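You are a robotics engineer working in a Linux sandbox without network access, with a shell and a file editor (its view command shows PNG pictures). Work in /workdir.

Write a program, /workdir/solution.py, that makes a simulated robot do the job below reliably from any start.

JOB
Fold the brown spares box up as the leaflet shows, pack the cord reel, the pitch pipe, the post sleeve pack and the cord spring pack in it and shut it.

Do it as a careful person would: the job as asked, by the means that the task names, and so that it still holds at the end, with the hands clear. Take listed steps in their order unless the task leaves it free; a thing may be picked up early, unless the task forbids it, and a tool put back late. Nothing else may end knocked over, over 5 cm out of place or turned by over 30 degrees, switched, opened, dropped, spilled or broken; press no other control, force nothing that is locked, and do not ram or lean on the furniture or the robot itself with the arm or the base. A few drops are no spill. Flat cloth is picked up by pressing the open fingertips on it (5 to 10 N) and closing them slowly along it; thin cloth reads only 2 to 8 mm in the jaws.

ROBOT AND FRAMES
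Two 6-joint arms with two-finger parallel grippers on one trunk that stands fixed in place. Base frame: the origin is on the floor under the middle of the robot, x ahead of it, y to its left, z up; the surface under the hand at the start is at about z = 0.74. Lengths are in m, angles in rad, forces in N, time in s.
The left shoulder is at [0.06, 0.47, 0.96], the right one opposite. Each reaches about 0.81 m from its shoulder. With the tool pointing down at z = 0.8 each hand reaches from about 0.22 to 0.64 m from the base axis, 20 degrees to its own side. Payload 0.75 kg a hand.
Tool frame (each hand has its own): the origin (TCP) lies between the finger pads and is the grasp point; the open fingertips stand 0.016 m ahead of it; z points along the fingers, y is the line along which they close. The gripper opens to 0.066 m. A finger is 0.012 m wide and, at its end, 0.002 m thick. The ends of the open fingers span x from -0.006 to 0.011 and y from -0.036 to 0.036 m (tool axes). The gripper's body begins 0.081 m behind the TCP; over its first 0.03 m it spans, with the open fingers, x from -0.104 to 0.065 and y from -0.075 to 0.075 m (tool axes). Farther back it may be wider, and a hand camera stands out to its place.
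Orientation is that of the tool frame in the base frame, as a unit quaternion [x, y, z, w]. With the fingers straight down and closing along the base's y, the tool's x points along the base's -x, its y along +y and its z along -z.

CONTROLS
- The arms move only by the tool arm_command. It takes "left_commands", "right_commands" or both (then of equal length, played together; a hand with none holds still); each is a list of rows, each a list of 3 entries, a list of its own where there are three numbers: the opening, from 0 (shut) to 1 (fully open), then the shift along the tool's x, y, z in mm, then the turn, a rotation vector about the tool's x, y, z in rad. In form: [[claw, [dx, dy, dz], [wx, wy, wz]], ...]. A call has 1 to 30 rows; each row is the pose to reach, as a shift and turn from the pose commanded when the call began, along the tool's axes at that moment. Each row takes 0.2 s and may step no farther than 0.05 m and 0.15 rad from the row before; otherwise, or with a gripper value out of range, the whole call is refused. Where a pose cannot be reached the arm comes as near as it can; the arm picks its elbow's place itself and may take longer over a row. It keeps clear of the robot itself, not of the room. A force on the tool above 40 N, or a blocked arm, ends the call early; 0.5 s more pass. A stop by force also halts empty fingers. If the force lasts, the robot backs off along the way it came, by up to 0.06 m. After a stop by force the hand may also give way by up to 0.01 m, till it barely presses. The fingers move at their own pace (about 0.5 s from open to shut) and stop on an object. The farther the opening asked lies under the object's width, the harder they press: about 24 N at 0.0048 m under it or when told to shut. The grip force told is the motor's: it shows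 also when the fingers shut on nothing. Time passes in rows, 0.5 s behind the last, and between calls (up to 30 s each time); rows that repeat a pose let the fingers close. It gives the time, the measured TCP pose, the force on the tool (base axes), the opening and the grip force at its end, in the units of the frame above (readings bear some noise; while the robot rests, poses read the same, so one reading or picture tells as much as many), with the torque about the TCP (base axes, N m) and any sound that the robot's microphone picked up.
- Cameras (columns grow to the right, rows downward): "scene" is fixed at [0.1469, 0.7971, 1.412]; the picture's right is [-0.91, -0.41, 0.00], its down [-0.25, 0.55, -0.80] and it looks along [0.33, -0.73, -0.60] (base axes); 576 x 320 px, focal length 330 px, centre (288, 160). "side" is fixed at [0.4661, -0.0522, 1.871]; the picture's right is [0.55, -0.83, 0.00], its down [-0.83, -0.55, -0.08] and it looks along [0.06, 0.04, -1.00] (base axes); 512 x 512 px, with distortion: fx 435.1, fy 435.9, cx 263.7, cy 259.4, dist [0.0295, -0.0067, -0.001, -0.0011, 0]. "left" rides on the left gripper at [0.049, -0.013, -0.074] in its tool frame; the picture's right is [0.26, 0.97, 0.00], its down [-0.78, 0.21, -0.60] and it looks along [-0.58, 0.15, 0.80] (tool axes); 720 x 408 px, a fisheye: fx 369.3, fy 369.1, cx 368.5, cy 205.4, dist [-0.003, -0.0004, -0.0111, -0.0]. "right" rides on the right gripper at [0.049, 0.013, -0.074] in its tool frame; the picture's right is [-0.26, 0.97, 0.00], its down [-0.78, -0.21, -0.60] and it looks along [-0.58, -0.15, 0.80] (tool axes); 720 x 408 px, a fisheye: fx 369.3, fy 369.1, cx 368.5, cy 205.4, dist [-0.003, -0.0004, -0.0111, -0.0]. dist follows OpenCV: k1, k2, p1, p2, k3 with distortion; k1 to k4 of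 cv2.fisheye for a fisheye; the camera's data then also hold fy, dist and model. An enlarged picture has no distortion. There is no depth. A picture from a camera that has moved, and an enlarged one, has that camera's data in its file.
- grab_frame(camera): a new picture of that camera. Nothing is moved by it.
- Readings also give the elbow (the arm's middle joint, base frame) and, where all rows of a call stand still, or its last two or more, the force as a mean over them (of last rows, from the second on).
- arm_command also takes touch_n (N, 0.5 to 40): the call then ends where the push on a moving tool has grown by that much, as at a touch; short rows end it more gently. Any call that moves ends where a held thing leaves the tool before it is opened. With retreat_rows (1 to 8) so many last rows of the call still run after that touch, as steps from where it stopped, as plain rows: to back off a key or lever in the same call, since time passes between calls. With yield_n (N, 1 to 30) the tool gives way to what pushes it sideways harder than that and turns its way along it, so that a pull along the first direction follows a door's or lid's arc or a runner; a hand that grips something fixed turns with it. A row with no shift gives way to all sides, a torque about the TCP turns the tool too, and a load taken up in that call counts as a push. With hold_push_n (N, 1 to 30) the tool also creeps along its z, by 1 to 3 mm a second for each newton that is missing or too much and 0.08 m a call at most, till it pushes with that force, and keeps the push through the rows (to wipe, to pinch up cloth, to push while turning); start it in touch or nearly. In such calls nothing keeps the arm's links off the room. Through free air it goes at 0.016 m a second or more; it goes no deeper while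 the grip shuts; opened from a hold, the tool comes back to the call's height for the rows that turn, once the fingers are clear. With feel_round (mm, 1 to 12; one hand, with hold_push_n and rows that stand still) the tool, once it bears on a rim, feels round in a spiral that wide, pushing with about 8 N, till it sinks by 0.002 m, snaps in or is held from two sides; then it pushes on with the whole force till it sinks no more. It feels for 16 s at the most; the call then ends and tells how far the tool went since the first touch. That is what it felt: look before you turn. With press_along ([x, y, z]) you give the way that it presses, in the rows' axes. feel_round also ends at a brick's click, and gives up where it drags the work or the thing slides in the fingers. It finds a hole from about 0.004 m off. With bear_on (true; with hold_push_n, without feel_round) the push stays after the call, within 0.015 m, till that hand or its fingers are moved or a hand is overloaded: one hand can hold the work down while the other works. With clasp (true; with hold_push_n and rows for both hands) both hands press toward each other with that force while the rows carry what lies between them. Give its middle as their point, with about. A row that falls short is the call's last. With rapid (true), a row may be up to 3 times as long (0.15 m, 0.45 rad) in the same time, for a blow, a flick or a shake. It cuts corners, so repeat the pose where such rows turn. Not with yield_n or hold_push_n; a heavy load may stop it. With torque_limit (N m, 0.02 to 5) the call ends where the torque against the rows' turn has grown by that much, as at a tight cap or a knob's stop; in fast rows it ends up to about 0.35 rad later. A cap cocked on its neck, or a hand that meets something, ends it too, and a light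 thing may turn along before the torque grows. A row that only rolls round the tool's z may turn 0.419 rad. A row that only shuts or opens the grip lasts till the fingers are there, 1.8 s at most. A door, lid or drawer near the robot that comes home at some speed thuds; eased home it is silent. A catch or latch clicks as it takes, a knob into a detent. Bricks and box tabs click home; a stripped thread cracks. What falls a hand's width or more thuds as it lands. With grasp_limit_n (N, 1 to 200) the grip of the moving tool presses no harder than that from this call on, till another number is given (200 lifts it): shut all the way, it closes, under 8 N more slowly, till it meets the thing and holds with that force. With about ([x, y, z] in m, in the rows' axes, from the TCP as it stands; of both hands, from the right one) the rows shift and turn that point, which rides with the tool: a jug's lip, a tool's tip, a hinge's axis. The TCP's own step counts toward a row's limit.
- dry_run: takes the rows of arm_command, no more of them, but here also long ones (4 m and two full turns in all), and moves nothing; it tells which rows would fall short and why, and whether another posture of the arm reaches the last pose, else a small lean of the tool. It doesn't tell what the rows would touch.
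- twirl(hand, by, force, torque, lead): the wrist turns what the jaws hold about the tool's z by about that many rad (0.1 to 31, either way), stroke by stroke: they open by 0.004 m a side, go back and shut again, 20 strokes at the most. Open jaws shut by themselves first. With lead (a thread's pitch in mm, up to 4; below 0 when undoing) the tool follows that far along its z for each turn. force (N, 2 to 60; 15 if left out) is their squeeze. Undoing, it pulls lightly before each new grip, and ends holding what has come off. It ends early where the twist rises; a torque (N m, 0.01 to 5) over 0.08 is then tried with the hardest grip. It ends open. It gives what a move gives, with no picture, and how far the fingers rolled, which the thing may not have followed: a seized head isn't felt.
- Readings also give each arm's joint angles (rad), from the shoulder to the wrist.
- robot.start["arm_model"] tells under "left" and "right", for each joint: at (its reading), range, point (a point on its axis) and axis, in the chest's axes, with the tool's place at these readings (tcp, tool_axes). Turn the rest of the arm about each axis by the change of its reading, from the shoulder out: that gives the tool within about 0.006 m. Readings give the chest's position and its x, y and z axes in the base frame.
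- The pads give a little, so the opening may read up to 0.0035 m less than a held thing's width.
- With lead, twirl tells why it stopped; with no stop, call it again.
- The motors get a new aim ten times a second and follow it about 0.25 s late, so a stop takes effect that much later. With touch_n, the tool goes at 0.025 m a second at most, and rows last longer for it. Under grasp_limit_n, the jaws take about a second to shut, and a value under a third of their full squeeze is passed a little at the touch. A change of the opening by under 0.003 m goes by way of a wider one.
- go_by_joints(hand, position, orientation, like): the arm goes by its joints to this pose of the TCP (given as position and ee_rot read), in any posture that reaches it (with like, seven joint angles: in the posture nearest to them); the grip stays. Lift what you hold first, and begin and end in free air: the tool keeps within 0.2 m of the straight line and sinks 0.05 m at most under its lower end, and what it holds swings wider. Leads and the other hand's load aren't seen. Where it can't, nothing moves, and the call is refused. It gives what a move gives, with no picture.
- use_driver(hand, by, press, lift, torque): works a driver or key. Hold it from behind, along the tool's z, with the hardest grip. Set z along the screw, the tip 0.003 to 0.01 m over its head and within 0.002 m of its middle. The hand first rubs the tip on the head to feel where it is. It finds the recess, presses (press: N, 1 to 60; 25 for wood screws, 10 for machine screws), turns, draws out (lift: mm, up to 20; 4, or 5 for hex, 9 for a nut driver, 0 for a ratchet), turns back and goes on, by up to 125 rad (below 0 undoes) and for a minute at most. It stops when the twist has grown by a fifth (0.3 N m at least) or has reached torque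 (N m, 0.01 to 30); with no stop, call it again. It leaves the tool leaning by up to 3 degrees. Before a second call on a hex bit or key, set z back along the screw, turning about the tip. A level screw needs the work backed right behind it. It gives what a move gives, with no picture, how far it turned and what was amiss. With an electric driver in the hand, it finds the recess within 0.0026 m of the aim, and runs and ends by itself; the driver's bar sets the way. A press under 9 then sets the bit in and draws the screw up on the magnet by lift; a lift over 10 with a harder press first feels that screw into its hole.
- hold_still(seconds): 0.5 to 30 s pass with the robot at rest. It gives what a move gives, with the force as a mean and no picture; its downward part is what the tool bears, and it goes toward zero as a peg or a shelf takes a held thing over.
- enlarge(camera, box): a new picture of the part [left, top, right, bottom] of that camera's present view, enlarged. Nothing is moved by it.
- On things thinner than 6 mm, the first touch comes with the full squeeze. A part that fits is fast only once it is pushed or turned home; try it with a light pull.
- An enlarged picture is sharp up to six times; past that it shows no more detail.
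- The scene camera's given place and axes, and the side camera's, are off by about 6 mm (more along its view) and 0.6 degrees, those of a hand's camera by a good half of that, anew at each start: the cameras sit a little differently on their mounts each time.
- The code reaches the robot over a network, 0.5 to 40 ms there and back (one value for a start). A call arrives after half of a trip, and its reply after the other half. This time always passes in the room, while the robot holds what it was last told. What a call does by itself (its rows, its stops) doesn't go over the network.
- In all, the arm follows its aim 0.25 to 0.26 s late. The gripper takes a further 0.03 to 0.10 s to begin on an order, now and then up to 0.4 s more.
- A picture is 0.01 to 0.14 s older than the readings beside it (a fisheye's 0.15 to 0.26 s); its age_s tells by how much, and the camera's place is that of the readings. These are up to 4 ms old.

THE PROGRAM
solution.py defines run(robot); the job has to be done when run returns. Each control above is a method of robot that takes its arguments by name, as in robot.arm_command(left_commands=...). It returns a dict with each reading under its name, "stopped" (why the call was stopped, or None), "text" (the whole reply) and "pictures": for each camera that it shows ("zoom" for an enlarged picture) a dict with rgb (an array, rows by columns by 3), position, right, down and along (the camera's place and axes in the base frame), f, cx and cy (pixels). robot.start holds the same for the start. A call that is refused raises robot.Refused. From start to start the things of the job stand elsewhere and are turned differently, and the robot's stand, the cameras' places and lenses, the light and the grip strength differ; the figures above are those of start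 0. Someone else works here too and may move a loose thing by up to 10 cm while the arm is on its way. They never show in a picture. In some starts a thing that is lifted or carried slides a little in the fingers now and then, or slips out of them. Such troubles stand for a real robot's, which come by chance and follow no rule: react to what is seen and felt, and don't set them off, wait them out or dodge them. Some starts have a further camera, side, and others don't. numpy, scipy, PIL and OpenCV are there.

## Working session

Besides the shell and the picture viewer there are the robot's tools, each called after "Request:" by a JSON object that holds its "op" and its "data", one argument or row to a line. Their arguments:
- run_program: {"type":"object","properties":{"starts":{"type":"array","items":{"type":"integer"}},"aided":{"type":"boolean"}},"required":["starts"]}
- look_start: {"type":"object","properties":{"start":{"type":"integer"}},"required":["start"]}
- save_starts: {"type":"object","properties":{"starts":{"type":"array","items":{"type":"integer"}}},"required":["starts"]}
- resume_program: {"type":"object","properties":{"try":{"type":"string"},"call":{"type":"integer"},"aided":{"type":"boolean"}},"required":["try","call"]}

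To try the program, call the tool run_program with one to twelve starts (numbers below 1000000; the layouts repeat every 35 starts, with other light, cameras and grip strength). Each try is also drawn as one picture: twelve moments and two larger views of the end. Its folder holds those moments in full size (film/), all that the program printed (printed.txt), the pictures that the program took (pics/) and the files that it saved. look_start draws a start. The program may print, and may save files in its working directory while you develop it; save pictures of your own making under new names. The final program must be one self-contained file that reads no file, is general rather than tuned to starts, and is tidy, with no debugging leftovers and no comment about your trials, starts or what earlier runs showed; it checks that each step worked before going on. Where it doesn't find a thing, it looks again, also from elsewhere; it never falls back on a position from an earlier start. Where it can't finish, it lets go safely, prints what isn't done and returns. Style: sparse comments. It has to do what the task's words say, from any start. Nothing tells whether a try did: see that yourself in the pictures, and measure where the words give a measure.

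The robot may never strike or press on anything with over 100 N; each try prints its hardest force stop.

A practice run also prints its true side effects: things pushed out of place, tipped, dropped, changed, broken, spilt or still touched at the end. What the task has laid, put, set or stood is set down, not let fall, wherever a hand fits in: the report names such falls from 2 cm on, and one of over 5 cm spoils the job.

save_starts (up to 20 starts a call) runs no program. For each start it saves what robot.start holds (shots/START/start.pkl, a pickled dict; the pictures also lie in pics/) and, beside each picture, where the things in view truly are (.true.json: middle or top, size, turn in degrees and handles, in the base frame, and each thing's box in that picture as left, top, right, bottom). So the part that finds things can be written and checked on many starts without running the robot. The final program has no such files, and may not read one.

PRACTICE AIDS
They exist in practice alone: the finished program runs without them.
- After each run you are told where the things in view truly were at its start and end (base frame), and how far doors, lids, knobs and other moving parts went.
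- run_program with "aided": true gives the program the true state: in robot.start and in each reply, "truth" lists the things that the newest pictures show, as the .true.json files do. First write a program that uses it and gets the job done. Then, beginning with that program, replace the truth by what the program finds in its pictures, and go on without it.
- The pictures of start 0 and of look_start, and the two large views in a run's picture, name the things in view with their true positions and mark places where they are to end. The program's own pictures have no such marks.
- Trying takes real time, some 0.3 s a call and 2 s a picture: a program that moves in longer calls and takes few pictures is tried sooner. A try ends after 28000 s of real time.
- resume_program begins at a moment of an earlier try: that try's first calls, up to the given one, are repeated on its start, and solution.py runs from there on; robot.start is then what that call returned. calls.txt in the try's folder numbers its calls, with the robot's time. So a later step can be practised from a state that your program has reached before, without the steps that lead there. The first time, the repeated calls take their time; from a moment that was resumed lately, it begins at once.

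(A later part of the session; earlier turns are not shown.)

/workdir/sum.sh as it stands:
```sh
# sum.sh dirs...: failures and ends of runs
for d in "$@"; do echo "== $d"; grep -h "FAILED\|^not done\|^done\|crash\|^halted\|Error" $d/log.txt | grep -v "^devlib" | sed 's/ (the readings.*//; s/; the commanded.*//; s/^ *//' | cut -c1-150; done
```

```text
truly, parts that move: brown spares box right lid wing turns from 90 (shut) to 0 (open) degrees: 0 at the start, 0 to 161.7 on the way, 94.2 at the end; brown spares box right back ear turns from 90 (shut) to 0 (open) degrees: 0 at the start, -66.7 to 160 on the way, 92.2 at the end; brown spares box lid turns from 90 (shut) to 0 (open) degrees: 0 at the start, -0.2 to 92.4 on the way, 92.4 at the end; brown spares box back wall turns from 90 (shut) to 0 (open) degrees: -0 at the start, -0.3 to 91.2 on the way, 87.7 at the end; brown spares box right front ear turns from 90 (shut) to 0 (open) degrees: -0 at the start, -66.7 to 157.1 on the way, 89.6 at the end; brown spares box front wall turns from 90 (shut) to 0 (open) degrees: -0 at the start, -0 to 90.5 on the way, 89.4 at the end; brown spares box wall top turns from 90 (shut) to 0 (open) degrees: -0 at the start, -0 to 98 on the way, 88.7 at the end; brown spares box inner wall turns from 90 (shut) to 0 (open) degrees: -0 at the start, -0 to 109.8 on the way, 90.4 at the end
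done

start 4: the program ran to its end; ended at 1150 s after 736 calls; force stops 0; side effects: none; picture: runs/088_start4/film.png
truly, at the start (base frame, m): brown spares box middle [0.483, 0.039, 0.741], turned 166.0 degrees; cord reel middle [0.38, 0.326, 0.751], turned 18.0 degrees; brown spares box inside top [0.482, 0.037, 0.743], turned 166.0 degrees; pitch pipe middle [0.506, 0.313, 0.749], turned 87.0 degrees; post sleeve pack middle [0.393, -0.465, 0.75], turned 81.0 degrees; cord spring pack middle [0.39, -0.375, 0.749], turned -137.0 degrees; brown spares box right front ear middle [0.393, 0.178, 0.741], turned to -0.0 degrees (shut 90.0, open 0.0); brown spares box right side middle [0.364, 0.069, 0.741], turned to 0.0 degrees (shut 90.0, open 0.0); brown spares box right lid wing middle [0.319, -0.149, 0.741], turned to 0.0 degrees (shut 90.0, open 0.0); brown spares box right back ear middle [0.337, -0.039, 0.741], turned to 0.0 degrees (shut 90.0, open 0.0); brown spares box front wall middle [0.511, 0.147, 0.741], turned to -0.0 degrees (shut 90.0, open 0.0); brown spares box lid middle [0.428, -0.174, 0.741], turned to 0.0 degrees (shut 90.0, open 0.0); brown spares box wall top middle [0.518, 0.175, 0.741], turned to -0.0 degrees (shut 90.0, open 0.0); brown spares box inner wall middle [0.525, 0.203, 0.741], turned to -0.0 degrees (shut 90.0, open 0.0); brown spares box back wall middle [0.455, -0.07, 0.741], turned to -0.0 degrees (shut 90.0, open 0.0); brown spares box lid flap middle [0.403, -0.273, 0.741], turned to 0.0 degrees (shut 90.0, open 0.0)
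truly, at the end (base frame, m): brown spares box middle [0.377, -0.005, 0.741], turned 173.0 degrees; cord reel middle [0.412, -0.041, 0.754], turned -80.0 degrees; brown spares box inside top [0.377, -0.007, 0.743], turned 173.0 degrees; pitch pipe middle [0.42, 0.02, 0.752], turned -29.0 degrees; post sleeve pack middle [0.326, -0.029, 0.753], turned -7.0 degrees; cord spring pack middle [0.337, 0.029, 0.752], turned 173.0 degrees; brown spares box wall top middle [0.387, 0.078, 0.793], turned to 88.7 degrees (shut 90.0, open 0.0); brown spares box lid flap middle [0.386, 0.07, 0.773], turned to 87.6 degrees (shut 90.0, open 0.0); brown spares box front wall middle [0.387, 0.081, 0.767], turned to 89.4 degrees (shut 90.0, open 0.0); brown spares box inner wall middle [0.386, 0.074, 0.768], turned to 90.5 degrees (shut 90.0, open 0.0); brown spares box back wall middle [0.367, -0.092, 0.767], turned to 87.5 degrees (shut 90.0, open 0.0); brown spares box left front ear middle [0.454, 0.07, 0.767], turned to 89.6 degrees (shut 90.0, open 0.0); brown spares box lid middle [0.376, -0.012, 0.793], turned to 92.0 degrees (shut 90.0, open 0.0); brown spares box right back ear middle [0.3, -0.08, 0.766], turned to 89.5 degrees (shut 90.0, open 0.0); brown spares box left back ear middle [0.435, -0.096, 0.767], turned to 89.5 degrees (shut 90.0, open 0.0); brown spares box right lid wing middle [0.287, 0.002, 0.773], turned to 95.6 degrees (shut 90.0, open 0.0)
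truly, parts that move: brown spares box right front ear turns from 90 (shut) to 0 (open) degrees: -0 at the start, -71.8 to 158.1 on the way, 89.6 at the end; brown spares box right side turns from 90 (shut) to 0 (open) degrees: 0 at the start, -0.1 to 158.9 on the way, 91.2 at the end; brown spares box right lid wing turns from 90 (shut) to 0 (open) degrees: 0 at the start, 0 to 160.4 on the way, 95.6 at the end; brown spares box right back ear turns from 90 (shut) to 0 (open) degrees: 0 at the start, -71.8 to 160.3 on the way, 89.5 at the end; brown spares box front wall turns from 90 (shut) to 0 (open) degrees: -0 at the start, -0 to 90.5 on the way, 89.4 at the end; brown spares box lid turns from 90 (shut) to 0 (open) degrees: 0 at the start, -0.1 to 92 on the way, 92 at the end; brown spares box wall top turns from 90 (shut) to 0 (open) degrees: -0 at the start, -0 to 98.2 on the way, 88.7 at the end; brown spares box inner wall turns from 90 (shut) to 0 (open) degrees: -0 at the start, -0 to 110 on the way, 90.5 at the end
done

start 8: the program ran to its end; ended at 1091 s after 667 calls; force stops 0; side effects: none; picture: runs/088_start8/film.png
truly, at the start (base frame, m): brown spares box middle [0.453, -0.007, 0.741], turned 174.0 degrees; cord reel middle [0.359, 0.411, 0.751], turned 68.0 degrees; brown spares box inside top [0.453, -0.009, 0.743], turned 174.0 degrees; pitch pipe middle [0.501, 0.342, 0.749], turned 25.0 degrees; post sleeve pack middle [0.472, -0.49, 0.75], turned 20.0 degrees; cord spring pack middle [0.621, -0.398, 0.749], turned 20.0 degrees; brown spares box right front ear middle [0.344, 0.118, 0.741], turned to -0.0 degrees (shut 90.0, open 0.0); brown spares box front wall middle [0.465, 0.105, 0.741], turned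 to -0.0 degrees (shut 90.0, open 0.0); brown spares box wall top middle [0.468, 0.133, 0.741], turned to -0.0 degrees (shut 90.0, open 0.0); brown spares box inner wall middle [0.471, 0.162, 0.741], turned to -0.0 degrees (shut 90.0, open 0.0); brown spares box right side middle [0.331, 0.006, 0.741], turned to 0.0 degrees (shut 90.0, open 0.0); brown spares box left front ear middle [0.586, 0.092, 0.741], turned to -0.0 degrees (shut 90.0, open 0.0); brown spares box left side middle [0.574, -0.02, 0.741], turned to 0.0 degrees (shut 90.0, open 0.0); brown spares box right back ear middle [0.319, -0.105, 0.741], turned to 0.0 degrees (shut 90.0, open 0.0); brown spares box right lid wing middle [0.317, -0.216, 0.741], turned to 0.0 degrees (shut 90.0, open 0.0); brown spares box back wall middle [0.441, -0.119, 0.741], turned to -0.0 degrees (shut 90.0, open 0.0)
truly, at the end (base frame, m): brown spares box middle [0.376, -0.01, 0.741], turned 173.0 degrees; cord reel middle [0.413, -0.044, 0.754], turned -50.0 degrees; brown spares box inside top [0.375, -0.012, 0.743], turned 173.0 degrees; pitch pipe middle [0.419, 0.016, 0.752], turned -90.0 degrees; post sleeve pack middle [0.326, -0.037, 0.753], turned -8.0 degrees; cord spring pack middle [0.336, 0.021, 0.752], turned -7.0 degrees; brown spares box wall top middle [0.386, 0.073, 0.793], turned to 88.1 degrees (shut 90.0, open 0.0); brown spares box lid flap middle [0.385, 0.064, 0.77], turned to 86.8 degrees (shut 90.0, open 0.0); brown spares box front wall middle [0.386, 0.076, 0.767], turned to 89.4 degrees (shut 90.0, open 0.0); brown spares box inner wall middle [0.386, 0.069, 0.768], turned to 91.1 degrees (shut 90.0, open 0.0); brown spares box back wall middle [0.365, -0.097, 0.767], turned to 87.6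 degrees (shut 90.0, open 0.0); brown spares box right front ear middle [0.32, 0.081, 0.766], turned to 89.6 degrees (shut 90.0, open 0.0); brown spares box left front ear middle [0.453, 0.064, 0.767], turned to 89.6 degrees (shut 90.0, open 0.0); brown spares box lid middle [0.375, -0.017, 0.792], turned to 92.9 degrees (shut 90.0, open 0.0); brown spares box right back ear middle [0.298, -0.085, 0.766], turned to 89.5 degrees (shut 90.0, open 0.0); brown spares box left back ear middle [0.433, -0.102, 0.767], turned to 89.5 degrees (shut 90.0, open 0.0)
truly, parts that move: brown spares box right front ear turns from 90 (shut) to 0 (open) degrees: -0 at the start, -67.4 to 155.7 on the way, 89.6 at the end; brown spares box front wall turns from 90 (shut) to 0 (open) degrees: -0 at the start, -0 to 90.5 on the way, 89.4 at the end; brown spares box wall top turns from 90 (shut) to 0 (open) degrees: -0 at the start, -0 to 98 on the way, 88.1 at the end; brown spares box inner wall turns from 90 (shut) to 0 (open) degrees: -0 at the start, -0 to 110.3 on the way, 91.1 at the end; brown spares box right side turns from 90 (shut) to 0 (open) degrees: 0 at the start, -0.1 to 157.6 on the way, 91.1 at the end; brown spares box left front ear turns from 90 (shut) to 0 (open) degrees: -0 at the start, -64.9 to 156.4 on the way, 89.6 at the end; brown spares box left side turns from 90 (shut) to 0 (open) degrees: 0 at the start, -0.1 to 157.7 on the way, 90.2 at the end; brown spares box right back ear turns from 90 (shut) to 0 (open) degrees: 0 at the start, -67.4 to 161.5 on the way, 89.5 at the end
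done

start 9: the program ran to its end; ended at 1462 s after 889 calls; force stops 0; side effects: none; picture: runs/088_start9/film.png
truly, at the start (base frame, m): brown spares box middle [0.334, -0.019, 0.741], turned -166.0 degrees; cord reel middle [0.578, 0.358, 0.751], turned -1.0 degrees; brown spares box inside top [0.335, -0.02, 0.743], turned -166.0 degrees; pitch pipe middle [0.492, 0.273, 0.749], turned 19.0 degrees; post sleeve pack middle [0.317, -0.434, 0.75], turned 167.0 degrees; cord spring pack middle [0.521, -0.391, 0.749], turned -55.0 degrees; brown spares box left front ear middle [0.425, 0.12, 0.741], turned to -0.0 degrees (shut 90.0, open 0.0); brown spares box wall top middle [0.3, 0.118, 0.741], turned to -0.0 degrees (shut 90.0, open 0.0); brown spares box front wall middle [0.307, 0.09, 0.741], turned to -0.0 degrees (shut 90.0, open 0.0); brown spares box inner wall middle [0.293, 0.146, 0.741], turned to -0.0 degrees (shut 90.0, open 0.0); brown spares box left side middle [0.453, 0.011, 0.741], turned to 0.0 degrees (shut 90.0, open 0.0); brown spares box lid middle [0.388, -0.231, 0.741], turned to 0.0 degrees (shut 90.0, open 0.0); brown spares box back wall middle [0.362, -0.128, 0.741], turned to -0.0 degrees (shut 90.0, open 0.0); brown spares box right lid wing middle [0.281, -0.262, 0.741], turned to 0.0 degrees (shut 90.0, open 0.0); brown spares box right back ear middle [0.244, -0.157, 0.741], turned to 0.0 degrees (shut 90.0, open 0.0); brown spares box lid flap middle [0.413, -0.331, 0.741], turned to 0.0 degrees (shut 90.0, open 0.0)
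truly, at the end (base frame, m): brown spares box middle [0.372, -0.011, 0.741], turned 179.0 degrees; cord reel middle [0.418, -0.042, 0.754], turned -112.0 degrees; brown spares box inside top [0.372, -0.012, 0.743], turned 179.0 degrees; post sleeve pack middle [0.321, -0.038, 0.753], turned 0.0 degrees; cord spring pack middle [0.327, 0.02, 0.752], turned 179.0 degrees; brown spares box wall top middle [0.373, 0.073, 0.793], turned to 88.1 degrees (shut 90.0, open 0.0); brown spares box front wall middle [0.373, 0.076, 0.767], turned to 89.4 degrees (shut 90.0, open 0.0); brown spares box lid flap middle [0.373, 0.065, 0.77], turned to 86.7 degrees (shut 90.0, open 0.0); brown spares box inner wall middle [0.373, 0.069, 0.768], turned to 91.1 degrees (shut 90.0, open 0.0); brown spares box right front ear middle [0.306, 0.073, 0.767], turned to 89.6 degrees (shut 90.0, open 0.0); brown spares box left front ear middle [0.44, 0.072, 0.767], turned to 89.6 degrees (shut 90.0, open 0.0); brown spares box back wall middle [0.371, -0.098, 0.767], turned to 87.6 degrees (shut 90.0, open 0.0); brown spares box lid middle [0.372, -0.018, 0.792], turned to 93.0 degrees (shut 90.0, open 0.0); brown spares box right back ear middle [0.303, -0.094, 0.767], turned to 89.5 degrees (shut 90.0, open 0.0); brown spares box left back ear middle [0.439, -0.095, 0.767], turned to 89.5 degrees (shut 90.0, open 0.0); brown spares box right lid wing middle [0.279, -0.014, 0.772], turned to 88.2 degrees (shut 90.0, open 0.0)
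truly, parts that move: brown spares box left front ear turns from 90 (shut) to 0 (open) degrees: -0 at the start, -42.1 to 155.1 on the way, 89.6 at the end; brown spares box wall top turns from 90 (shut) to 0 (open) degrees: -0 at the start, -0 to 97.7 on the way, 88.1 at the end; brown spares box front wall turns from 90 (shut) to 0 (open) degrees: -0 at the start, -0 to 90.5 on the way, 89.4 at the end; brown spares box inner wall turns from 90 (shut) to 0 (open) degrees: -0 at the start, -0 to 109.4 on the way, 91.1 at the end; brown spares box left side turns from 90 (shut) to 0 (open) degrees: 0 at the start, 0 to 150.5 on the way, 90.2 at the end; brown spares box lid turns from 90 (shut) to 0 (open) degrees: 0 at the start, -0.1 to 93 on the way, 93 at the end; brown spares box back wall turns from 90 (shut) to 0 (open) degrees: -0 at the start, -0.1 to 91.2 on the way, 87.6 at the end; brown spares box right lid wing turns from 90 (shut) to 0 (open) degrees: 0 at the start, 0 to 158.6 on the way, 88.2 at the end
done

start 11: the program ran to its end; ended at 1661 s after 1008 calls; force stops 1, the hardest at 40 N; side effects: none; picture: runs/088_start11/film.png
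truly, at the start (base frame, m): brown spares box middle [0.403, -0.052, 0.741], turned 156.0 degrees; cord reel middle [0.454, 0.407, 0.751], turned -102.0 degrees; brown spares box inside top [0.402, -0.054, 0.743], turned 156.0 degrees; pitch pipe middle [0.413, 0.313, 0.749], turned 172.0 degrees; post sleeve pack middle [0.573, -0.319, 0.75], turned -82.0 degrees; cord spring pack middle [0.581, -0.412, 0.749], turned 10.0 degrees; brown spares box back wall middle [0.356, -0.154, 0.741], turned to -0.0 degrees (shut 90.0, open 0.0); brown spares box left back ear middle [0.467, -0.204, 0.741], turned to 0.0 degrees (shut 90.0, open 0.0); brown spares box lid middle [0.312, -0.252, 0.741], turned to 0.0 degrees (shut 90.0, open 0.0); brown spares box left lid wing middle [0.412, -0.301, 0.741], turned to 0.0 degrees (shut 90.0, open 0.0); brown spares box left side middle [0.514, -0.103, 0.741], turned to 0.0 degrees (shut 90.0, open 0.0); brown spares box right back ear middle [0.245, -0.104, 0.741], turned to 0.0 degrees (shut 90.0, open 0.0); brown spares box right front ear middle [0.338, 0.101, 0.741], turned to -0.0 degrees (shut 90.0, open 0.0); brown spares box right lid wing middle [0.209, -0.209, 0.741], turned to 0.0 degrees (shut 90.0, open 0.0); brown spares box right side middle [0.291, -0.002, 0.741], turned to 0.0 degrees (shut 90.0, open 0.0); brown spares box lid flap middle [0.27, -0.345, 0.741], turned to 0.0 degrees (shut 90.0, open 0.0)
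truly, at the end (base frame, m): brown spares box middle [0.38, 0.017, 0.741], turned 172.0 degrees; cord reel middle [0.415, -0.022, 0.754], turned 146.0 degrees; brown spares box inside top [0.38, 0.016, 0.743], turned 172.0 degrees; pitch pipe middle [0.419, 0.04, 0.752], turned 71.0 degrees; post sleeve pack middle [0.329, -0.009, 0.753], turned 171.0 degrees; cord spring pack middle [0.34, 0.051, 0.752], turned -9.0 degrees; brown spares box lid flap middle [0.371, -0.047, 0.955], turned to 19.6 degrees (shut 90.0, open 0.0); brown spares box right lid wing middle [0.278, -0.047, 0.857], turned to 90.7 degrees (shut 90.0, open 0.0); brown spares box lid middle [0.366, -0.08, 0.859], turned to 55.1 degrees (shut 90.0, open 0.0); brown spares box wall top middle [0.392, 0.1, 0.793], turned to 88.8 degrees (shut 90.0, open 0.0); brown spares box left lid wing middle [0.457, -0.073, 0.858], turned to 100.4 degrees (shut 90.0, open 0.0); brown spares box front wall middle [0.393, 0.103, 0.767], turned to 89.4 degrees (shut 90.0, open 0.0); brown spares box inner wall middle [0.391, 0.096, 0.768], turned to 90.4 degrees (shut 90.0, open 0.0); brown spares box left front ear middle [0.459, 0.09, 0.767], turned to 89.6 degrees (shut 90.0, open 0.0); brown spares box right front ear middle [0.326, 0.109, 0.767], turned to 89.6 degrees (shut 90.0, open 0.0); brown spares box right back ear middle [0.302, -0.056, 0.767], turned to 89.6 degrees (shut 90.0, open 0.0)
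truly, parts that move: brown spares box back wall turns from 90 (shut) to 0 (open) degrees: -0 at the start, -0.2 to 91.2 on the way, 49.9 at the end; brown spares box left back ear turns from 90 (shut) to 0 (open) degrees: 0 at the start, -66 to 161.8 on the way, 89.3 at the end; brown spares box lid turns from 90 (shut) to 0 (open) degrees: 0 at the start, -0.2 to 91.6 on the way, 55.1 at the end; brown spares box left lid wing turns from 90 (shut) to 0 (open) degrees: 0 at the start, 0 to 170.4 on the way, 100.4 at the end; brown spares box left side turns from 90 (shut) to 0 (open) degrees: 0 at the start, -0.1 to 157.3 on the way, 90.1 at the end; brown spares box right back ear turns from 90 (shut) to 0 (open) degrees: 0 at the start, -69.5 to 163.9 on the way, 89.6 at the end; brown spares box right front ear turns from 90 (shut) to 0 (open) degrees: -0 at the start, -69.5 to 156.2 on the way, 89.6 at the end; brown spares box right lid wing turns from 90 (shut) to 0 (open) degrees: 0 at the start, 0 to 164 on the way, 90.7 at the end
not done: shutting the lid (it did not stay as it was put)

start 12: the program ran to its end; ended at 506 s after 365 calls; force stops 2, the hardest at 40 N; side effects: none; picture: runs/088_start12/film.png
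truly, at the start (base frame, m): brown spares box middle [0.439, 0.038, 0.741], turned 166.0 degrees; cord reel middle [0.382, 0.407, 0.751], turned -105.0 degrees; brown spares box inside top [0.439, 0.036, 0.743], turned 166.0 degrees; pitch pipe middle [0.544, 0.291, 0.749], turned -113.0 degrees; post sleeve pack middle [0.504, -0.437, 0.75], turned 99.0 degrees; cord spring pack middle [0.59, -0.206, 0.749], turned 25.0 degrees; brown spares box right front ear middle [0.349, 0.177, 0.741], turned to -0.0 degrees (shut 90.0, open 0.0); brown spares box front wall middle [0.467, 0.147, 0.741], turned to -0.0 degrees (shut 90.0, open 0.0); brown spares box wall top middle [0.474, 0.175, 0.741], turned to -0.0 degrees (shut 90.0, open 0.0); brown spares box inner wall middle [0.481, 0.202, 0.741], turned to -0.0 degrees (shut 90.0, open 0.0); brown spares box right side middle [0.321, 0.068, 0.741], turned to 0.0 degrees (shut 90.0, open 0.0); brown spares box left front ear middle [0.585, 0.117, 0.741], turned to -0.0 degrees (shut 90.0, open 0.0); brown spares box right back ear middle [0.294, -0.04, 0.741], turned to 0.0 degrees (shut 90.0, open 0.0); brown spares box right lid wing middle [0.276, -0.15, 0.741], turned to 0.0 degrees (shut 90.0, open 0.0); brown spares box left side middle [0.558, 0.008, 0.741], turned to 0.0 degrees (shut 90.0, open 0.0); brown spares box back wall middle [0.412, -0.071, 0.741], turned to -0.0 degrees (shut 90.0, open 0.0)
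truly, at the end (base frame, m): brown spares box middle [0.443, 0.014, 0.742], turned -180.0 degrees; cord reel middle [0.382, 0.407, 0.751], turned -105.0 degrees; brown spares box inside top [0.443, 0.012, 0.743], turned -180.0 degrees; pitch pipe middle [0.544, 0.291, 0.749], turned -113.0 degrees; post sleeve pack middle [0.504, -0.437, 0.75], turned 99.0 degrees; cord spring pack middle [0.569, -0.327, 0.749], turned 14.0 degrees; brown spares box inner wall middle [0.443, 0.111, 0.794], turned to 55.2 degrees (shut 90.0, open 0.0); brown spares box wall top middle [0.443, 0.135, 0.782], turned to 56.2 degrees (shut 90.0, open 0.0); brown spares box front wall middle [0.443, 0.118, 0.76], turned to 45.7 degrees (shut 90.0, open 0.0); brown spares box right front ear middle [0.376, 0.097, 0.767], turned to 88.6 degrees (shut 90.0, open 0.0); brown spares box left front ear middle [0.511, 0.097, 0.768], turned to 90.3 degrees (shut 90.0, open 0.0); brown spares box right back ear middle [0.332, -0.094, 0.767], turned to -30.5 degrees (shut 90.0, open 0.0); brown spares box left back ear middle [0.554, -0.095, 0.767], turned to -27.8 degrees (shut 90.0, open 0.0); brown spares box back wall middle [0.443, -0.099, 0.742], turned to -0.1 degrees (shut 90.0, open 0.0); brown spares box lid middle [0.443, -0.206, 0.741], turned to 0.0 degrees (shut 90.0, open 0.0); brown spares box right lid wing middle [0.332, -0.209, 0.742], turned to 0.4 degrees (shut 90.0, open 0.0)
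truly, parts that move: brown spares box right front ear turns from 90 (shut) to 0 (open) degrees: -0 at the start, -61.5 to 157.1 on the way, 88.6 at the end; brown spares box front wall turns from 90 (shut) to 0 (open) degrees: -0 at the start, -0 to 90.5 on the way, 45.7 at the end; brown spares box wall top turns from 90 (shut) to 0 (open) degrees: -0 at the start, -0 to 98.1 on the way, 56.2 at the end; brown spares box inner wall turns from 90 (shut) to 0 (open) degrees: -0 at the start, -0 to 106.2 on the way, 55.2 at the end; brown spares box right side turns from 90 (shut) to 0 (open) degrees: 0 at the start, 0 to 155.7 on the way, 90.1 at the end; brown spares box left front ear turns from 90 (shut) to 0 (open) degrees: -0 at the start, -55.3 to 157.2 on the way, 90.3 at the end; brown spares box right back ear turns from 90 (shut) to 0 (open) degrees: 0 at the start, -61.4 to 3.2 on the way, -30.5 at the end; brown spares box right lid wing turns from 90 (shut) to 0 (open) degrees: 0 at the start, 0 to 0.4 on the way, 0.4 at the end
not done: rolling the front wall over (stopped in row 1 (left hand): the force on the tool passed its limit at 40 N (the readings are from after the stop); the commanded pose is now the measured one)

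start 13: the program ran to its end; ended at 1454 s after 900 calls; force stops 0; side effects: none; picture: runs/088_start13/film.png
truly, at the start (base frame, m): brown spares box middle [0.458, 0.0, 0.741], turned -160.0 degrees; cord reel middle [0.4, 0.342, 0.751], turned 105.0 degrees; brown spares box inside top [0.459, -0.001, 0.743], turned -160.0 degrees; pitch pipe middle [0.492, 0.271, 0.749], turned 19.0 degrees; post sleeve pack middle [0.613, -0.393, 0.75], turned 42.0 degrees; cord spring pack middle [0.373, -0.374, 0.749], turned 108.0 degrees; brown spares box right front ear middle [0.305, 0.065, 0.741], turned to -0.0 degrees (shut 90.0, open 0.0); brown spares box inner wall middle [0.401, 0.16, 0.741], turned to -0.0 degrees (shut 90.0, open 0.0); brown spares box wall top middle [0.411, 0.133, 0.741], turned to -0.0 degrees (shut 90.0, open 0.0); brown spares box front wall middle [0.42, 0.106, 0.741], turned to -0.0 degrees (shut 90.0, open 0.0); brown spares box right side middle [0.343, -0.041, 0.741], turned to 0.0 degrees (shut 90.0, open 0.0); brown spares box left front ear middle [0.535, 0.147, 0.741], turned to -0.0 degrees (shut 90.0, open 0.0); brown spares box right back ear middle [0.381, -0.146, 0.741], turned to 0.0 degrees (shut 90.0, open 0.0); brown spares box right lid wing middle [0.428, -0.247, 0.741], turned to 0.0 degrees (shut 90.0, open 0.0); brown spares box left side middle [0.573, 0.041, 0.741], turned to 0.0 degrees (shut 90.0, open 0.0); brown spares box back wall middle [0.496, -0.105, 0.741], turned to -0.0 degrees (shut 90.0, open 0.0)
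truly, at the end (base frame, m): brown spares box middle [0.373, 0.02, 0.741], turned 165.0 degrees; cord reel middle [0.402, -0.021, 0.754], turned -1.0 degrees; brown spares box inside top [0.373, 0.018, 0.743], turned 165.0 degrees; pitch pipe middle [0.418, 0.037, 0.752], turned -81.0 degrees; post sleeve pack middle [0.32, 0.002, 0.753], turned -15.0 degrees; cord spring pack middle [0.334, 0.061, 0.752], turned -15.0 degrees; brown spares box wall top middle [0.395, 0.101, 0.793], turned to 87.4 degrees (shut 90.0, open 0.0); brown spares box front wall middle [0.395, 0.104, 0.767], turned to 89.4 degrees (shut 90.0, open 0.0); brown spares box inner wall middle [0.394, 0.097, 0.768], turned to 91.8 degrees (shut 90.0, open 0.0); brown spares box lid flap middle [0.392, 0.093, 0.768], turned to 86.5 degrees (shut 90.0, open 0.0); brown spares box right front ear middle [0.33, 0.118, 0.767], turned to 89.6 degrees (shut 90.0, open 0.0); brown spares box left front ear middle [0.459, 0.083, 0.767], turned to 89.6 degrees (shut 90.0, open 0.0); brown spares box back wall middle [0.35, -0.065, 0.767], turned to 87.7 degrees (shut 90.0, open 0.0); brown spares box lid middle [0.371, 0.013, 0.791], turned to 93.3 degrees (shut 90.0, open 0.0); brown spares box right back ear middle [0.286, -0.042, 0.767], turned to 91.2 degrees (shut 90.0, open 0.0); brown spares box left back ear middle [0.417, -0.077, 0.767], turned to 91.4 degrees (shut 90.0, open 0.0)
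truly, parts that move: brown spares box right front ear turns from 90 (shut) to 0 (open) degrees: -0 at the start, -59.8 to 158.5 on the way, 89.6 at the end; brown spares box inner wall turns from 90 (shut) to 0 (open) degrees: -0 at the start, -0 to 108.5 on the way, 91.8 at the end; brown spares box wall top turns from 90 (shut) to 0 (open) degrees: -0 at the start, -0 to 98.3 on the way, 87.4 at the end; brown spares box front wall turns from 90 (shut) to 0 (open) degrees: -0 at the start, -0 to 90.6 on the way, 89.4 at the end; brown spares box right side turns from 90 (shut) to 0 (open) degrees: 0 at the start, -0.1 to 155.2 on the way, 90.9 at the end; brown spares box left front ear turns from 90 (shut) to 0 (open) degrees: -0 at the start, -67.1 to 156.3 on the way, 89.6 at the end; brown spares box right back ear turns from 90 (shut) to 0 (open) degrees: 0 at the start, -59.8 to 163.1 on the way, 91.2 at the end; brown spares box right lid wing turns from 90 (shut) to 0 (open) degrees: 0 at the start, -0.1 to 157.2 on the way, 90.6 at the end
done

start 14: the program ran to its end; ended at 1102 s after 682 calls; force stops 0; side effects: none; picture: runs/088_start14/film.png
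truly, at the start (base frame, m): brown spares box middle [0.504, -0.015, 0.741], turned -177.0 degrees; cord reel middle [0.434, 0.31, 0.751], turned 174.0 degrees; brown spares box inside top [0.504, -0.016, 0.743], turned -177.0 degrees; pitch pipe middle [0.533, 0.308, 0.749], turned -8.0 degrees; post sleeve pack middle [0.345, -0.37, 0.75], turned -53.0 degrees; cord spring pack middle [0.599, -0.424, 0.749], turned 93.0 degrees; brown spares box right front ear middle [0.376, 0.091, 0.741], turned to -0.0 degrees (shut 90.0, open 0.0); brown spares box right side middle [0.382, -0.021, 0.741], turned to 0.0 degrees (shut 90.0, open 0.0); brown spares box front wall middle [0.498, 0.097, 0.741], turned to -0.0 degrees (shut 90.0, open 0.0); brown spares box wall top middle [0.497, 0.126, 0.741], turned to -0.0 degrees (shut 90.0, open 0.0); brown spares box inner wall middle [0.495, 0.155, 0.741], turned to -0.0 degrees (shut 90.0, open 0.0); brown spares box right back ear middle [0.387, -0.132, 0.741], turned to 0.0 degrees (shut 90.0, open 0.0); brown spares box right lid wing middle [0.403, -0.243, 0.741], turned to 0.0 degrees (shut 90.0, open 0.0); brown spares box back wall middle [0.509, -0.127, 0.741], turned to -0.0 degrees (shut 90.0, open 0.0); brown spares box lid middle [0.515, -0.234, 0.741], turned to 0.0 degrees (shut 90.0, open 0.0); brown spares box left front ear middle [0.62, 0.104, 0.741], turned to -0.0 degrees (shut 90.0, open 0.0)
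truly, at the end (base frame, m): brown spares box middle [0.372, -0.013, 0.741], turned 173.0 degrees; cord reel middle [0.412, -0.048, 0.754], turned 75.0 degrees; pitch pipe middle [0.416, 0.012, 0.752], turned -124.0 degrees; post sleeve pack middle [0.319, -0.036, 0.753], turned 173.0 degrees; cord spring pack middle [0.33, 0.023, 0.752], turned -7.0 degrees; brown spares box wall top middle [0.382, 0.07, 0.793], turned to 88.8 degrees (shut 90.0, open 0.0); brown spares box front wall middle [0.382, 0.073, 0.767], turned to 89.4 degrees (shut 90.0, open 0.0); brown spares box lid flap middle [0.381, 0.061, 0.769], turned to 86.9 degrees (shut 90.0, open 0.0); brown spares box inner wall middle [0.381, 0.066, 0.768], turned to 90.4 degrees (shut 90.0, open 0.0); brown spares box back wall middle [0.361, -0.1, 0.767], turned to 87.8 degrees (shut 90.0, open 0.0); brown spares box left front ear middle [0.449, 0.062, 0.767], turned to 89.6 degrees (shut 90.0, open 0.0); brown spares box right front ear middle [0.315, 0.077, 0.766], turned to 89.6 degrees (shut 90.0, open 0.0); brown spares box lid middle [0.371, -0.02, 0.791], turned to 92.9 degrees (shut 90.0, open 0.0); brown spares box left back ear middle [0.43, -0.103, 0.767], turned to 91.9 degrees (shut 90.0, open 0.0); brown spares box right back ear middle [0.295, -0.087, 0.766], turned to 92.6 degrees (shut 90.0, open 0.0); brown spares box right lid wing middle [0.281, -0.006, 0.772], turned to 93.7 degrees (shut 90.0, open 0.0)
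truly, parts that move: brown spares box right front ear turns from 90 (shut) to 0 (open) degrees: -0 at the start, -67.4 to 162.6 on the way, 89.6 at the end; brown spares box right side turns from 90 (shut) to 0 (open) degrees: 0 at the start, -0.1 to 157.6 on the way, 91.3 at the end; brown spares box front wall turns from 90 (shut) to 0 (open) degrees: -0 at the start, -0 to 90.8 on the way, 89.4 at the end; brown spares box wall top turns from 90 (shut) to 0 (open) degrees: -0 at the start, -0 to 97.9 on the way, 88.8 at the end; brown spares box inner wall turns from 90 (shut) to 0 (open) degrees: -0 at the start, -0 to 108.9 on the way, 90.4 at the end; brown spares box right back ear turns from 90 (shut) to 0 (open) degrees: 0 at the start, -67.4 to 162.7 on the way, 92.6 at the end; brown spares box right lid wing turns from 90 (shut) to 0 (open) degrees: 0 at the start, -0.3 to 165.2 on the way, 93.7 at the end; brown spares box back wall turns from 90 (shut) to 0 (open) degrees: -0 at the start, -1.6 to 90.8 on the way, 87.8 at the end
done

start 15: the program ran to its end; ended at 1609 s after 987 calls; force stops 0; side effects: none; picture: runs/088_start15/film.png
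truly, at the start (base frame, m): brown spares box middle [0.45, 0.016, 0.741], turned 175.0 degrees; cord reel middle [0.253, 0.329, 0.751], turned -15.0 degrees; brown spares box inside top [0.45, 0.014, 0.743], turned 175.0 degrees; pitch pipe middle [0.399, 0.442, 0.749], turned -142.0 degrees; post sleeve pack middle [0.608, -0.339, 0.75], turned 139.0 degrees; cord spring pack middle [0.318, -0.371, 0.749], turned -151.0 degrees; brown spares box right front ear middle [0.337, 0.138, 0.741], turned to -0.0 degrees (shut 90.0, open 0.0); brown spares box right side middle [0.328, 0.026, 0.741], turned to 0.0 degrees (shut 90.0, open 0.0); brown spares box front wall middle [0.459, 0.128, 0.741], turned to -0.0 degrees (shut 90.0, open 0.0); brown spares box wall top middle [0.461, 0.157, 0.741], turned to -0.0 degrees (shut 90.0, open 0.0); brown spares box inner wall middle [0.463, 0.185, 0.741], turned to -0.0 degrees (shut 90.0, open 0.0); brown spares box right back ear middle [0.319, -0.086, 0.741], turned to 0.0 degrees (shut 90.0, open 0.0); brown spares box right lid wing middle [0.321, -0.197, 0.741], turned to 0.0 degrees (shut 90.0, open 0.0); brown spares box back wall middle [0.441, -0.096, 0.741], turned to -0.0 degrees (shut 90.0, open 0.0); brown spares box left front ear middle [0.58, 0.119, 0.741], turned to -0.0 degrees (shut 90.0, open 0.0); brown spares box lid middle [0.432, -0.203, 0.741], turned to 0.0 degrees (shut 90.0, open 0.0)
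truly, at the end (base frame, m): brown spares box middle [0.384, -0.009, 0.741], turned -179.0 degrees; cord reel middle [0.425, -0.042, 0.754], turned -119.0 degrees; brown spares box inside top [0.384, -0.011, 0.743], turned -179.0 degrees; pitch pipe middle [0.425, 0.021, 0.752], turned 126.0 degrees; post sleeve pack middle [0.337, -0.041, 0.753], turned 1.0 degrees; cord spring pack middle [0.337, 0.021, 0.752], turned 180.0 degrees; brown spares box wall top middle [0.383, 0.074, 0.793], turned to 87.2 degrees (shut 90.0, open 0.0); brown spares box lid flap middle [0.383, 0.066, 0.77], turned to 86.9 degrees (shut 90.0, open 0.0); brown spares box front wall middle [0.383, 0.078, 0.767], turned to 89.4 degrees (shut 90.0, open 0.0); brown spares box inner wall middle [0.383, 0.07, 0.768], turned to 92.0 degrees (shut 90.0, open 0.0); brown spares box right front ear middle [0.316, 0.073, 0.767], turned to 89.6 degrees (shut 90.0, open 0.0); brown spares box left front ear middle [0.45, 0.075, 0.767], turned to 89.6 degrees (shut 90.0, open 0.0); brown spares box lid middle [0.384, -0.016, 0.792], turned to 92.8 degrees (shut 90.0, open 0.0); brown spares box back wall middle [0.385, -0.097, 0.767], turned to 87.6 degrees (shut 90.0, open 0.0); brown spares box right back ear middle [0.317, -0.094, 0.766], turned to 89.5 degrees (shut 90.0, open 0.0); brown spares box left back ear middle [0.453, -0.092, 0.767], turned to 89.5 degrees (shut 90.0, open 0.0)
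truly, parts that move: brown spares box right front ear turns from 90 (shut) to 0 (open) degrees: -0 at the start, -70.7 to 157.8 on the way, 89.6 at the end; brown spares box right side turns from 90 (shut) to 0 (open) degrees: 0 at the start, -0.1 to 158.5 on the way, 91 at the end; brown spares box front wall turns from 90 (shut) to 0 (open) degrees: -0 at the start, -0 to 90.5 on the way, 89.4 at the end; brown spares box wall top turns from 90 (shut) to 0 (open) degrees: -0 at the start, -0 to 98.4 on the way, 87.2 at the end; brown spares box inner wall turns from 90 (shut) to 0 (open) degrees: -0 at the start, -0 to 111.6 on the way, 92 at the end; brown spares box right back ear turns from 90 (shut) to 0 (open) degrees: 0 at the start, -70.6 to 161.7 on the way, 89.5 at the end; brown spares box right lid wing turns from 90 (shut) to 0 (open) degrees: 0 at the start, 0 to 167.3 on the way, 97.9 at the end; brown spares box back wall turns from 90 (shut) to 0 (open) degrees: -0 at the start, -0.6 to 91.2 on the way, 87.6 at the end
done

start 24: the program ran to its end; ended at 1344 s after 832 calls; force stops 0; side effects: none; picture: runs/088_start24/film.png
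truly, at the start (base frame, m): brown spares box middle [0.49, 0.047, 0.741], turned -12.0 degrees; cord reel middle [0.32, 0.29, 0.751], turned 23.0 degrees; brown spares box inside top [0.491, 0.049, 0.743], turned -12.0 degrees; pitch pipe middle [0.294, 0.47, 0.749], turned -97.0 degrees; post sleeve pack middle [0.397, -0.286, 0.75], turned -94.0 degrees; cord spring pack middle [0.508, -0.297, 0.749], turned 41.0 degrees; brown spares box left front ear middle [0.348, -0.038, 0.741], turned to -0.0 degrees (shut 90.0, open 0.0); brown spares box inner wall middle [0.457, -0.119, 0.741], turned to -0.0 degrees (shut 90.0, open 0.0); brown spares box wall top middle [0.462, -0.091, 0.741], turned to -0.0 degrees (shut 90.0, open 0.0); brown spares box left back ear middle [0.393, 0.181, 0.741], turned to 0.0 degrees (shut 90.0, open 0.0); brown spares box left lid wing middle [0.425, 0.288, 0.741], turned to 0.0 degrees (shut 90.0, open 0.0); brown spares box front wall middle [0.468, -0.063, 0.741], turned to -0.0 degrees (shut 90.0, open 0.0); brown spares box left side middle [0.371, 0.072, 0.741], turned to 0.0 degrees (shut 90.0, open 0.0); brown spares box lid middle [0.534, 0.262, 0.741], turned to 0.0 degrees (shut 90.0, open 0.0); brown spares box back wall middle [0.513, 0.157, 0.741], turned to -0.0 degrees (shut 90.0, open 0.0); brown spares box lid flap middle [0.555, 0.363, 0.741], turned to 0.0 degrees (shut 90.0, open 0.0)
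truly, at the end (base frame, m): brown spares box middle [0.381, -0.033, 0.741], turned 12.0 degrees; cord reel middle [0.337, -0.009, 0.754], turned 98.0 degrees; brown spares box inside top [0.381, -0.031, 0.743], turned 12.0 degrees; pitch pipe middle [0.351, -0.071, 0.752], turned -34.0 degrees; post sleeve pack middle [0.42, 0.009, 0.753], turned 12.0 degrees; cord spring pack middle [0.43, -0.046, 0.752], turned -168.0 degrees; brown spares box wall top middle [0.398, -0.115, 0.793], turned to 87.9 degrees (shut 90.0, open 0.0); brown spares box lid flap middle [0.397, -0.107, 0.77], turned to 87.1 degrees (shut 90.0, open 0.0); brown spares box front wall middle [0.399, -0.118, 0.767], turned to 89.4 degrees (shut 90.0, open 0.0); brown spares box inner wall middle [0.398, -0.111, 0.768], turned to 91.3 degrees (shut 90.0, open 0.0); brown spares box back wall middle [0.363, 0.053, 0.767], turned to 87.8 degrees (shut 90.0, open 0.0); brown spares box right front ear middle [0.464, -0.101, 0.767], turned to 89.6 degrees (shut 90.0, open 0.0); brown spares box left front ear middle [0.333, -0.128, 0.767], turned to 89.6 degrees (shut 90.0, open 0.0); brown spares box lid middle [0.38, -0.026, 0.792], turned to 92.6 degrees (shut 90.0, open 0.0); brown spares box left back ear middle [0.298, 0.033, 0.767], turned to 92.5 degrees (shut 90.0, open 0.0); brown spares box right back ear middle [0.431, 0.061, 0.767], turned to 92.3 degrees (shut 90.0, open 0.0)
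truly, parts that move: brown spares box left front ear turns from 90 (shut) to 0 (open) degrees: -0 at the start, -71.1 to 157.7 on the way, 89.6 at the end; brown spares box inner wall turns from 90 (shut) to 0 (open) degrees: -0 at the start, -0 to 110 on the way, 91.3 at the end; brown spares box wall top turns from 90 (shut) to 0 (open) degrees: -0 at the start, -0 to 98.2 on the way, 87.9 at the end; brown spares box left back ear turns from 90 (shut) to 0 (open) degrees: 0 at the start, -71.1 to 161.4 on the way, 92.5 at the end; brown spares box left lid wing turns from 90 (shut) to 0 (open) degrees: 0 at the start, 0 to 159.3 on the way, 91.5 at the end; brown spares box front wall turns from 90 (shut) to 0 (open) degrees: -0 at the start, -0 to 90.6 on the way, 89.4 at the end; brown spares box left side turns from 90 (shut) to 0 (open) degrees: 0 at the start, -0.2 to 158.7 on the way, 90.8 at the end; brown spares box lid turns from 90 (shut) to 0 (open) degrees: 0 at the start, -0.2 to 92.7 on the way, 92.6 at the end
done
```

```bash
cd /workdir && ./sum.sh $(ls -d runs/* | tail -12)
```

```text
== runs/088_start1
[43] FAILED: the post sleeve pack has moved
[52] FAILED: the post sleeve pack has moved
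done t=1710 real=2429
== runs/088_start11
[948] FAILED: stopped in row 2 (left hand): the force on the tool passed its limit at 40 N
not done: shutting the lid (it did not stay as it was put) t=1661 real=2386
== runs/088_start12
[320] FAILED: stopped in row 3 (left hand): the force on the tool passed its limit at 40 N
[348] FAILED: stopped in row 1 (left hand): the force on the tool passed its limit at 40 N
not done: rolling the front wall over (stopped in row 1 (left hand): the force on the tool passed its limit at 40 N
== runs/088_start13
[466] FAILED: the flap is not between the jaws
done t=1454 real=2214
== runs/088_start14
done t=1101 real=1725
== runs/088_start15
[62] FAILED: the cord spring pack has moved
[70] FAILED: the cord spring pack has moved
[630] FAILED: stopped in row 13 (left hand): the held thing left the tool
done t=1609 real=2379
== runs/088_start2
[696] FAILED: stopped in row 12 (left hand): the held thing left the tool
[836] FAILED: stopped in row 4 (left hand): the force on the tool passed its limit at 45 N
done t=1389 real=2041
== runs/088_start24
[43] FAILED: the cord reel has moved
[52] FAILED: the cord reel has moved
[716] FAILED: the box has moved
done t=1344 real=2001
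== runs/088_start3
done t=1098 real=1736
== runs/088_start4
done t=1150 real=1774
== runs/088_start8
done t=1091 real=1677
== runs/088_start9
[39] FAILED: the post sleeve pack has moved
[172] FAILED: the finger did not find the slit
done t=1462 real=2143
```

```bash
cd /workdir; cp -r src dev/old/src_088; sed -n '/rolling the front/,$p' runs/088_start12/log.txt | cut -c1-170 | sed 's/\.0\b//g; s/^ *//'; grep -B12 -m1 "rolling the front" runs/088_start12/log.txt | cut -c1-170; echo; sed -n '/rolling the front/,/pressing the tabs/p' runs/088_start8/log.txt | cut -c1-170 | sed 's/\.0\b//g; s/^ *//'
```

```text
[253] t=359 real=766 rolling the front wall over
[261] near: misfit 0.001 shift [4 -0.1 0.3] 69
[264] under: p [56 -188 9] err [0.7 -1.4 0.8] F [-7 -5 4] w 0 N 14 
[266] 17: p [56 -91 84] err [1 -1 1.4] F [-8 -6 3] w 39.7 N 0 
[267] 72: p [56 -64 57] err [0.8 2.6 8.2] F [-6 -4 8] w 60.5 N 2 
[268] 96: p [55 -63 36] err [0.4 0.6 0.2] F [-7 -4 6] w 57.3 N 1 
[269] 120: p [56 -64 27] err [1 0.6 2.9] F [-8 -8 8] w 48.6 N 1 
>> 270 stopped in row 3 (left hand): the held thing left the tool; the commanded pose is now the measured one
[271] 140: p [53 -68 19] err [-2.2 0.7 2.6] F [-9 -6 3] w 38.4 N 2 
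>> 272 stopped in row 2 (left hand): the held thing left the tool; the commanded pose is now the measured one
[273] 155: p [53 -72 11] err [-2.4 1.3 -0.3] F [-6 -5 6] w 28.8 N 1 
[275] squeezed: p [51 -80 11] err [-3.8 3.5 -0.3] F [10 9 -5] w 15 N 19 
[276] more: p [51 -80 11] err [-3.8 3.3 -0.2] F [7 8 -5] w 15 N 18 
[277] more: p [51 -80 12] err [-3.8 3.1 -0.1] F [7 8 -6] w 14.7 N 18 
[278] more: p [51 -80 12] err [-3.8 3.1 0.1] F [4 5 -5] w 14.4 N 17 
[279] more: p [51 -80 12] err [-3.7 2.9 0.2] F [4 4 -5] w 14.1 N 16 
[280] more: p [51 -80 12] err [-3.6 2.8 0.4] F [3 5 -5] w 13.8 N 16 
[281] rocked: p [55 -82 12] err [-0.5 1.3 -0] F [-1 -3 12] w 13.1 N 14 
[282] open: p [53 -83 6] err [-1.9 -0.8 -6.3] F [-7 -9 0] w 24.3 N 1 
[288] t=410 fit [427.8 53.1 182.9] err [-6.2 -0.9 0.8] FRONT=50(52) WT=90(56) IW=90(60) n=611/733 mis=0.003
[288] t=410 real=856 moving the box into reach
[295] near: misfit 0.000 shift [-0.1 -1.9 -0] 78
[296] pressed: p [-0 -21 2] err [-0.4 -1.1 -1.8] F [-0 -2 14] w 0 N 16 
[296] pressed: p [-4 242 3] err [-3.6 1.6 -0.7] F [-1 2 18] w 0 N 14 
[297] dragged: p [-4 -18 3] err [-0.6 -1.8 -1.3] F [-3 -10 10] w 0 N 16 
[297] dragged: p [-7 246 4] err [-2.6 1.3 -0.1] F [7 -8 2] w 0 N 14 
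[298] dragged: p [-9 -11 3] err [-1.2 -2.6 -1.3] F [-4 -9 7] w 0 N 16 
[298] dragged: p [-12 252 4] err [-0.5 0.5 -0.2] F [9 -6 2] w 0 N 14 
[299] dragged: p [-18 5 3] err [-0.3 1.2 -1.2] F [-2 -8 7] w 0 N 16 
[299] dragged: p [-23 266 4] err [1.5 1.4 -0.3] F [8 -5 3] w 0 N 14 
[300] dragged: p [-18 6 3] err [-0.7 2.1 -1.3] F [1 -3 8] w 0 N 16 
[300] dragged: p [-23 266 4] err [0.6 1.9 -0.1] F [8 -2 2] w 0 N 14 
[305] t=428 fit [415.6 29.9 182.1] err [-6.4 -1.1 0.9] WT=90(56) IW=90(60) n=593/687 mis=0.002
[305] t=428 real=895 rolling the front wall over
[313] near: misfit 0.000 shift [5.3 5.6 -0.1] 10
[316] under: p [52 -189 6] err [-2.9 -2.6 -2.4] F [-7 -2 4] w 0 N 14 
[318] 17: p [53 -92 79] err [-2.5 -1.5 -3.1] F [-8 -4 3] w 40 N 0 
[319] 72: p [63 -73 70] err [8 -5.6 21.7] F [-15 -21 26] w 58.6 N 0 
>> 320 stopped in row 3 (left hand): the force on the tool passed its limit at 40 N (the readings are from after the stop); the commanded pose is now the measured one
[320] FAILED: stopped in row 3 (left hand): the force on the tool passed its limit at 40 N (the readings are from after the stop); the commanded pose is now the measure
[332] t=464 fit [429.8 19.3 181.6] err [-6.2 -0.7 1.1] FRONT=45(45) WT=90(56) IW=90(53) n=572/702 mis=0.003
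[332] t=464 real=954 rolling the front wall over
[340] near: misfit 0.000 shift [-1 1 0] 1
[343] under: p [55 -187 8] err [-0.2 -0.9 -0.6] F [-8 -3 4] w 0 N 16 
[345] 17: p [55 -92 82] err [-0.4 -2.3 -0.4] F [-8 -5 3] w 40 N 0 
[346] 72: p [64 -70 73] err [8.7 -2.5 23.9] F [-16 -18 22] w 58.6 N 0 
[347] 96: p [65 -65 66] err [9.8 -0.8 29.8] F [-18 -18 28] w 55.7 N 0 
>> 348 stopped in row 1 (left hand): the force on the tool passed its limit at 40 N (the readings are from after the stop); the commanded pose is now the measured one
[348] FAILED: stopped in row 1 (left hand): the force on the tool passed its limit at 40 N (the readings are from after the stop); the commanded pose is now the measure
[361] t=501 fit [437.1 13.2 181.1] err [-5.9 -0.8 1.1] FRONT=45(46) WT=90(56) IW=90(55) n=601/708 mis=0.003
Traceback (most recent call last):
File "/tmp/all.py", line 1798, in fold_tray
self.repeat('rolling the front wall over', self.roll_front, lambda: self.box['front_wall'] > 80, ['front_wall'], FOLDING)
~~~~~~~~~~~^^^^^^^^^^^^^^^^^^^^^^^^^^^^^^^^^^^^^^^^^^^^^^^^^^^^^^^^^^^^^^^^^^^^^^^^^^^^^^^^^^^^^^^^^^^^^^^^^^^^^^^^^^^^^^
File "/tmp/all.py", line 1719, in repeat
raise Failed(reason or 'it did not stay as it was put')
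devlib.Failed: stopped in row 1 (left hand): the force on the tool passed its limit at 40 N (the readings are from after the stop); the commanded pose is now the measured
not done: rolling the front wall over (stopped in row 1 (left hand): the force on the tool passed its limit at 40 N (the readings are from after the stop); the commanded 
[218] t=293 real=659 folding the far front ear in
    [225] near: misfit 0.002 shift [0.2 3.5 -0.1] 80
    [227] 105: p [24.0 -77.0 14.0] err [2.2 -0.2 1.6] F [-7.0 -7.0 2.0] w 65.9 N 0 
    [228] back: p [78.0 -144.0 18.0] err [-1.6 1.5 2.2] F [-8.0 -4.0 2.0] w 49.9 N 0 
    [230] pinch: p [89.0 -47.0 17.0] err [1.1 0.2 1.6] F [-7.0 -5.0 3.0] w 20.8 N 0 
  [236] t=323 fit [420.5 35.9 182.8] err [-6.5 -0.1 1.1] FFE=92(92) n=655/689 mis=0.002
[236] t=323 real=708 folding the near front ear in
    [241] near: misfit 0.004 shift [1.8 0.9 0.8] 22
    [243] 105: p [-21.0 -78.0 13.0] err [0.6 -1.4 0.5] F [-5.0 -6.0 3.0] w 65.9 N 0 
    [244] back: p [-79.0 -147.0 17.0] err [0.4 -2.1 1.0] F [6.0 4.0 -6.0] w 49.9 N 0 
    [246] pinch: p [-87.0 -46.0 15.0] err [0.7 1.5 -0.4] F [-1.0 -3.0 3.0] w 21.4 N 1 
  [253] t=359 fit [420.8 35.2 182.7] err [-6.2 0.2 1.1] NFE=92(92) n=664/697 mis=0.002
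[253] t=359 real=766 rolling the front wall over

[246] t=347 real=708 rolling the front wall over
[253] near: misfit 0.000 shift [0.9 -0.1 0.7] 49
[256] under: p [53 -187 8] err [-2.3 -0.3 -0.6] F [-7 -4 3] w 0 N 23 
[258] 17: p [55 -92 83] err [0 -1.7 1.1] F [-7 -5 3] w 39.9 N 0 
[259] 72: p [56 -65 55] err [0.8 2.4 6] F [-7 -3 6] w 60.5 N 2 
[260] 96: p [55 -65 36] err [-0.4 -0.7 -0.5] F [-6 -5 4] w 56.7 N 1 
[261] 120: p [54 -64 26] err [-0.6 1.1 1] F [-7 -5 6] w 49 N 1 
[262] 140: p [53 -67 17] err [-1.8 2 0.6] F [-8 -5 5] w 38.5 N 1 
[263] 155: p [52 -72 9] err [-3 2.1 -2] F [-5 -3 4] w 29.4 N 1 
[265] squeezed: p [53 -81 11] err [-2.1 1.9 -0.2] F [11 11 -5] w 8.8 N 29 
>> 266 heard: click, click
[266] rocked: p [54 -83 11] err [-1.5 0.1 -1] F [-11 -11 9] w 9.1 N 30 
[267] open: p [53 -83 9] err [-1.9 -0.3 -3.5] F [-5 -5 1] w 24.1 N 0 
[273] t=388 fit [421.6 48.1 181] err [-2.4 0.1 -1.5] FRONT=88(90) WT=90(80) IW=90(99) n=656/755 mis=0.002
[273] t=388 real=776 pressing the tabs home
```

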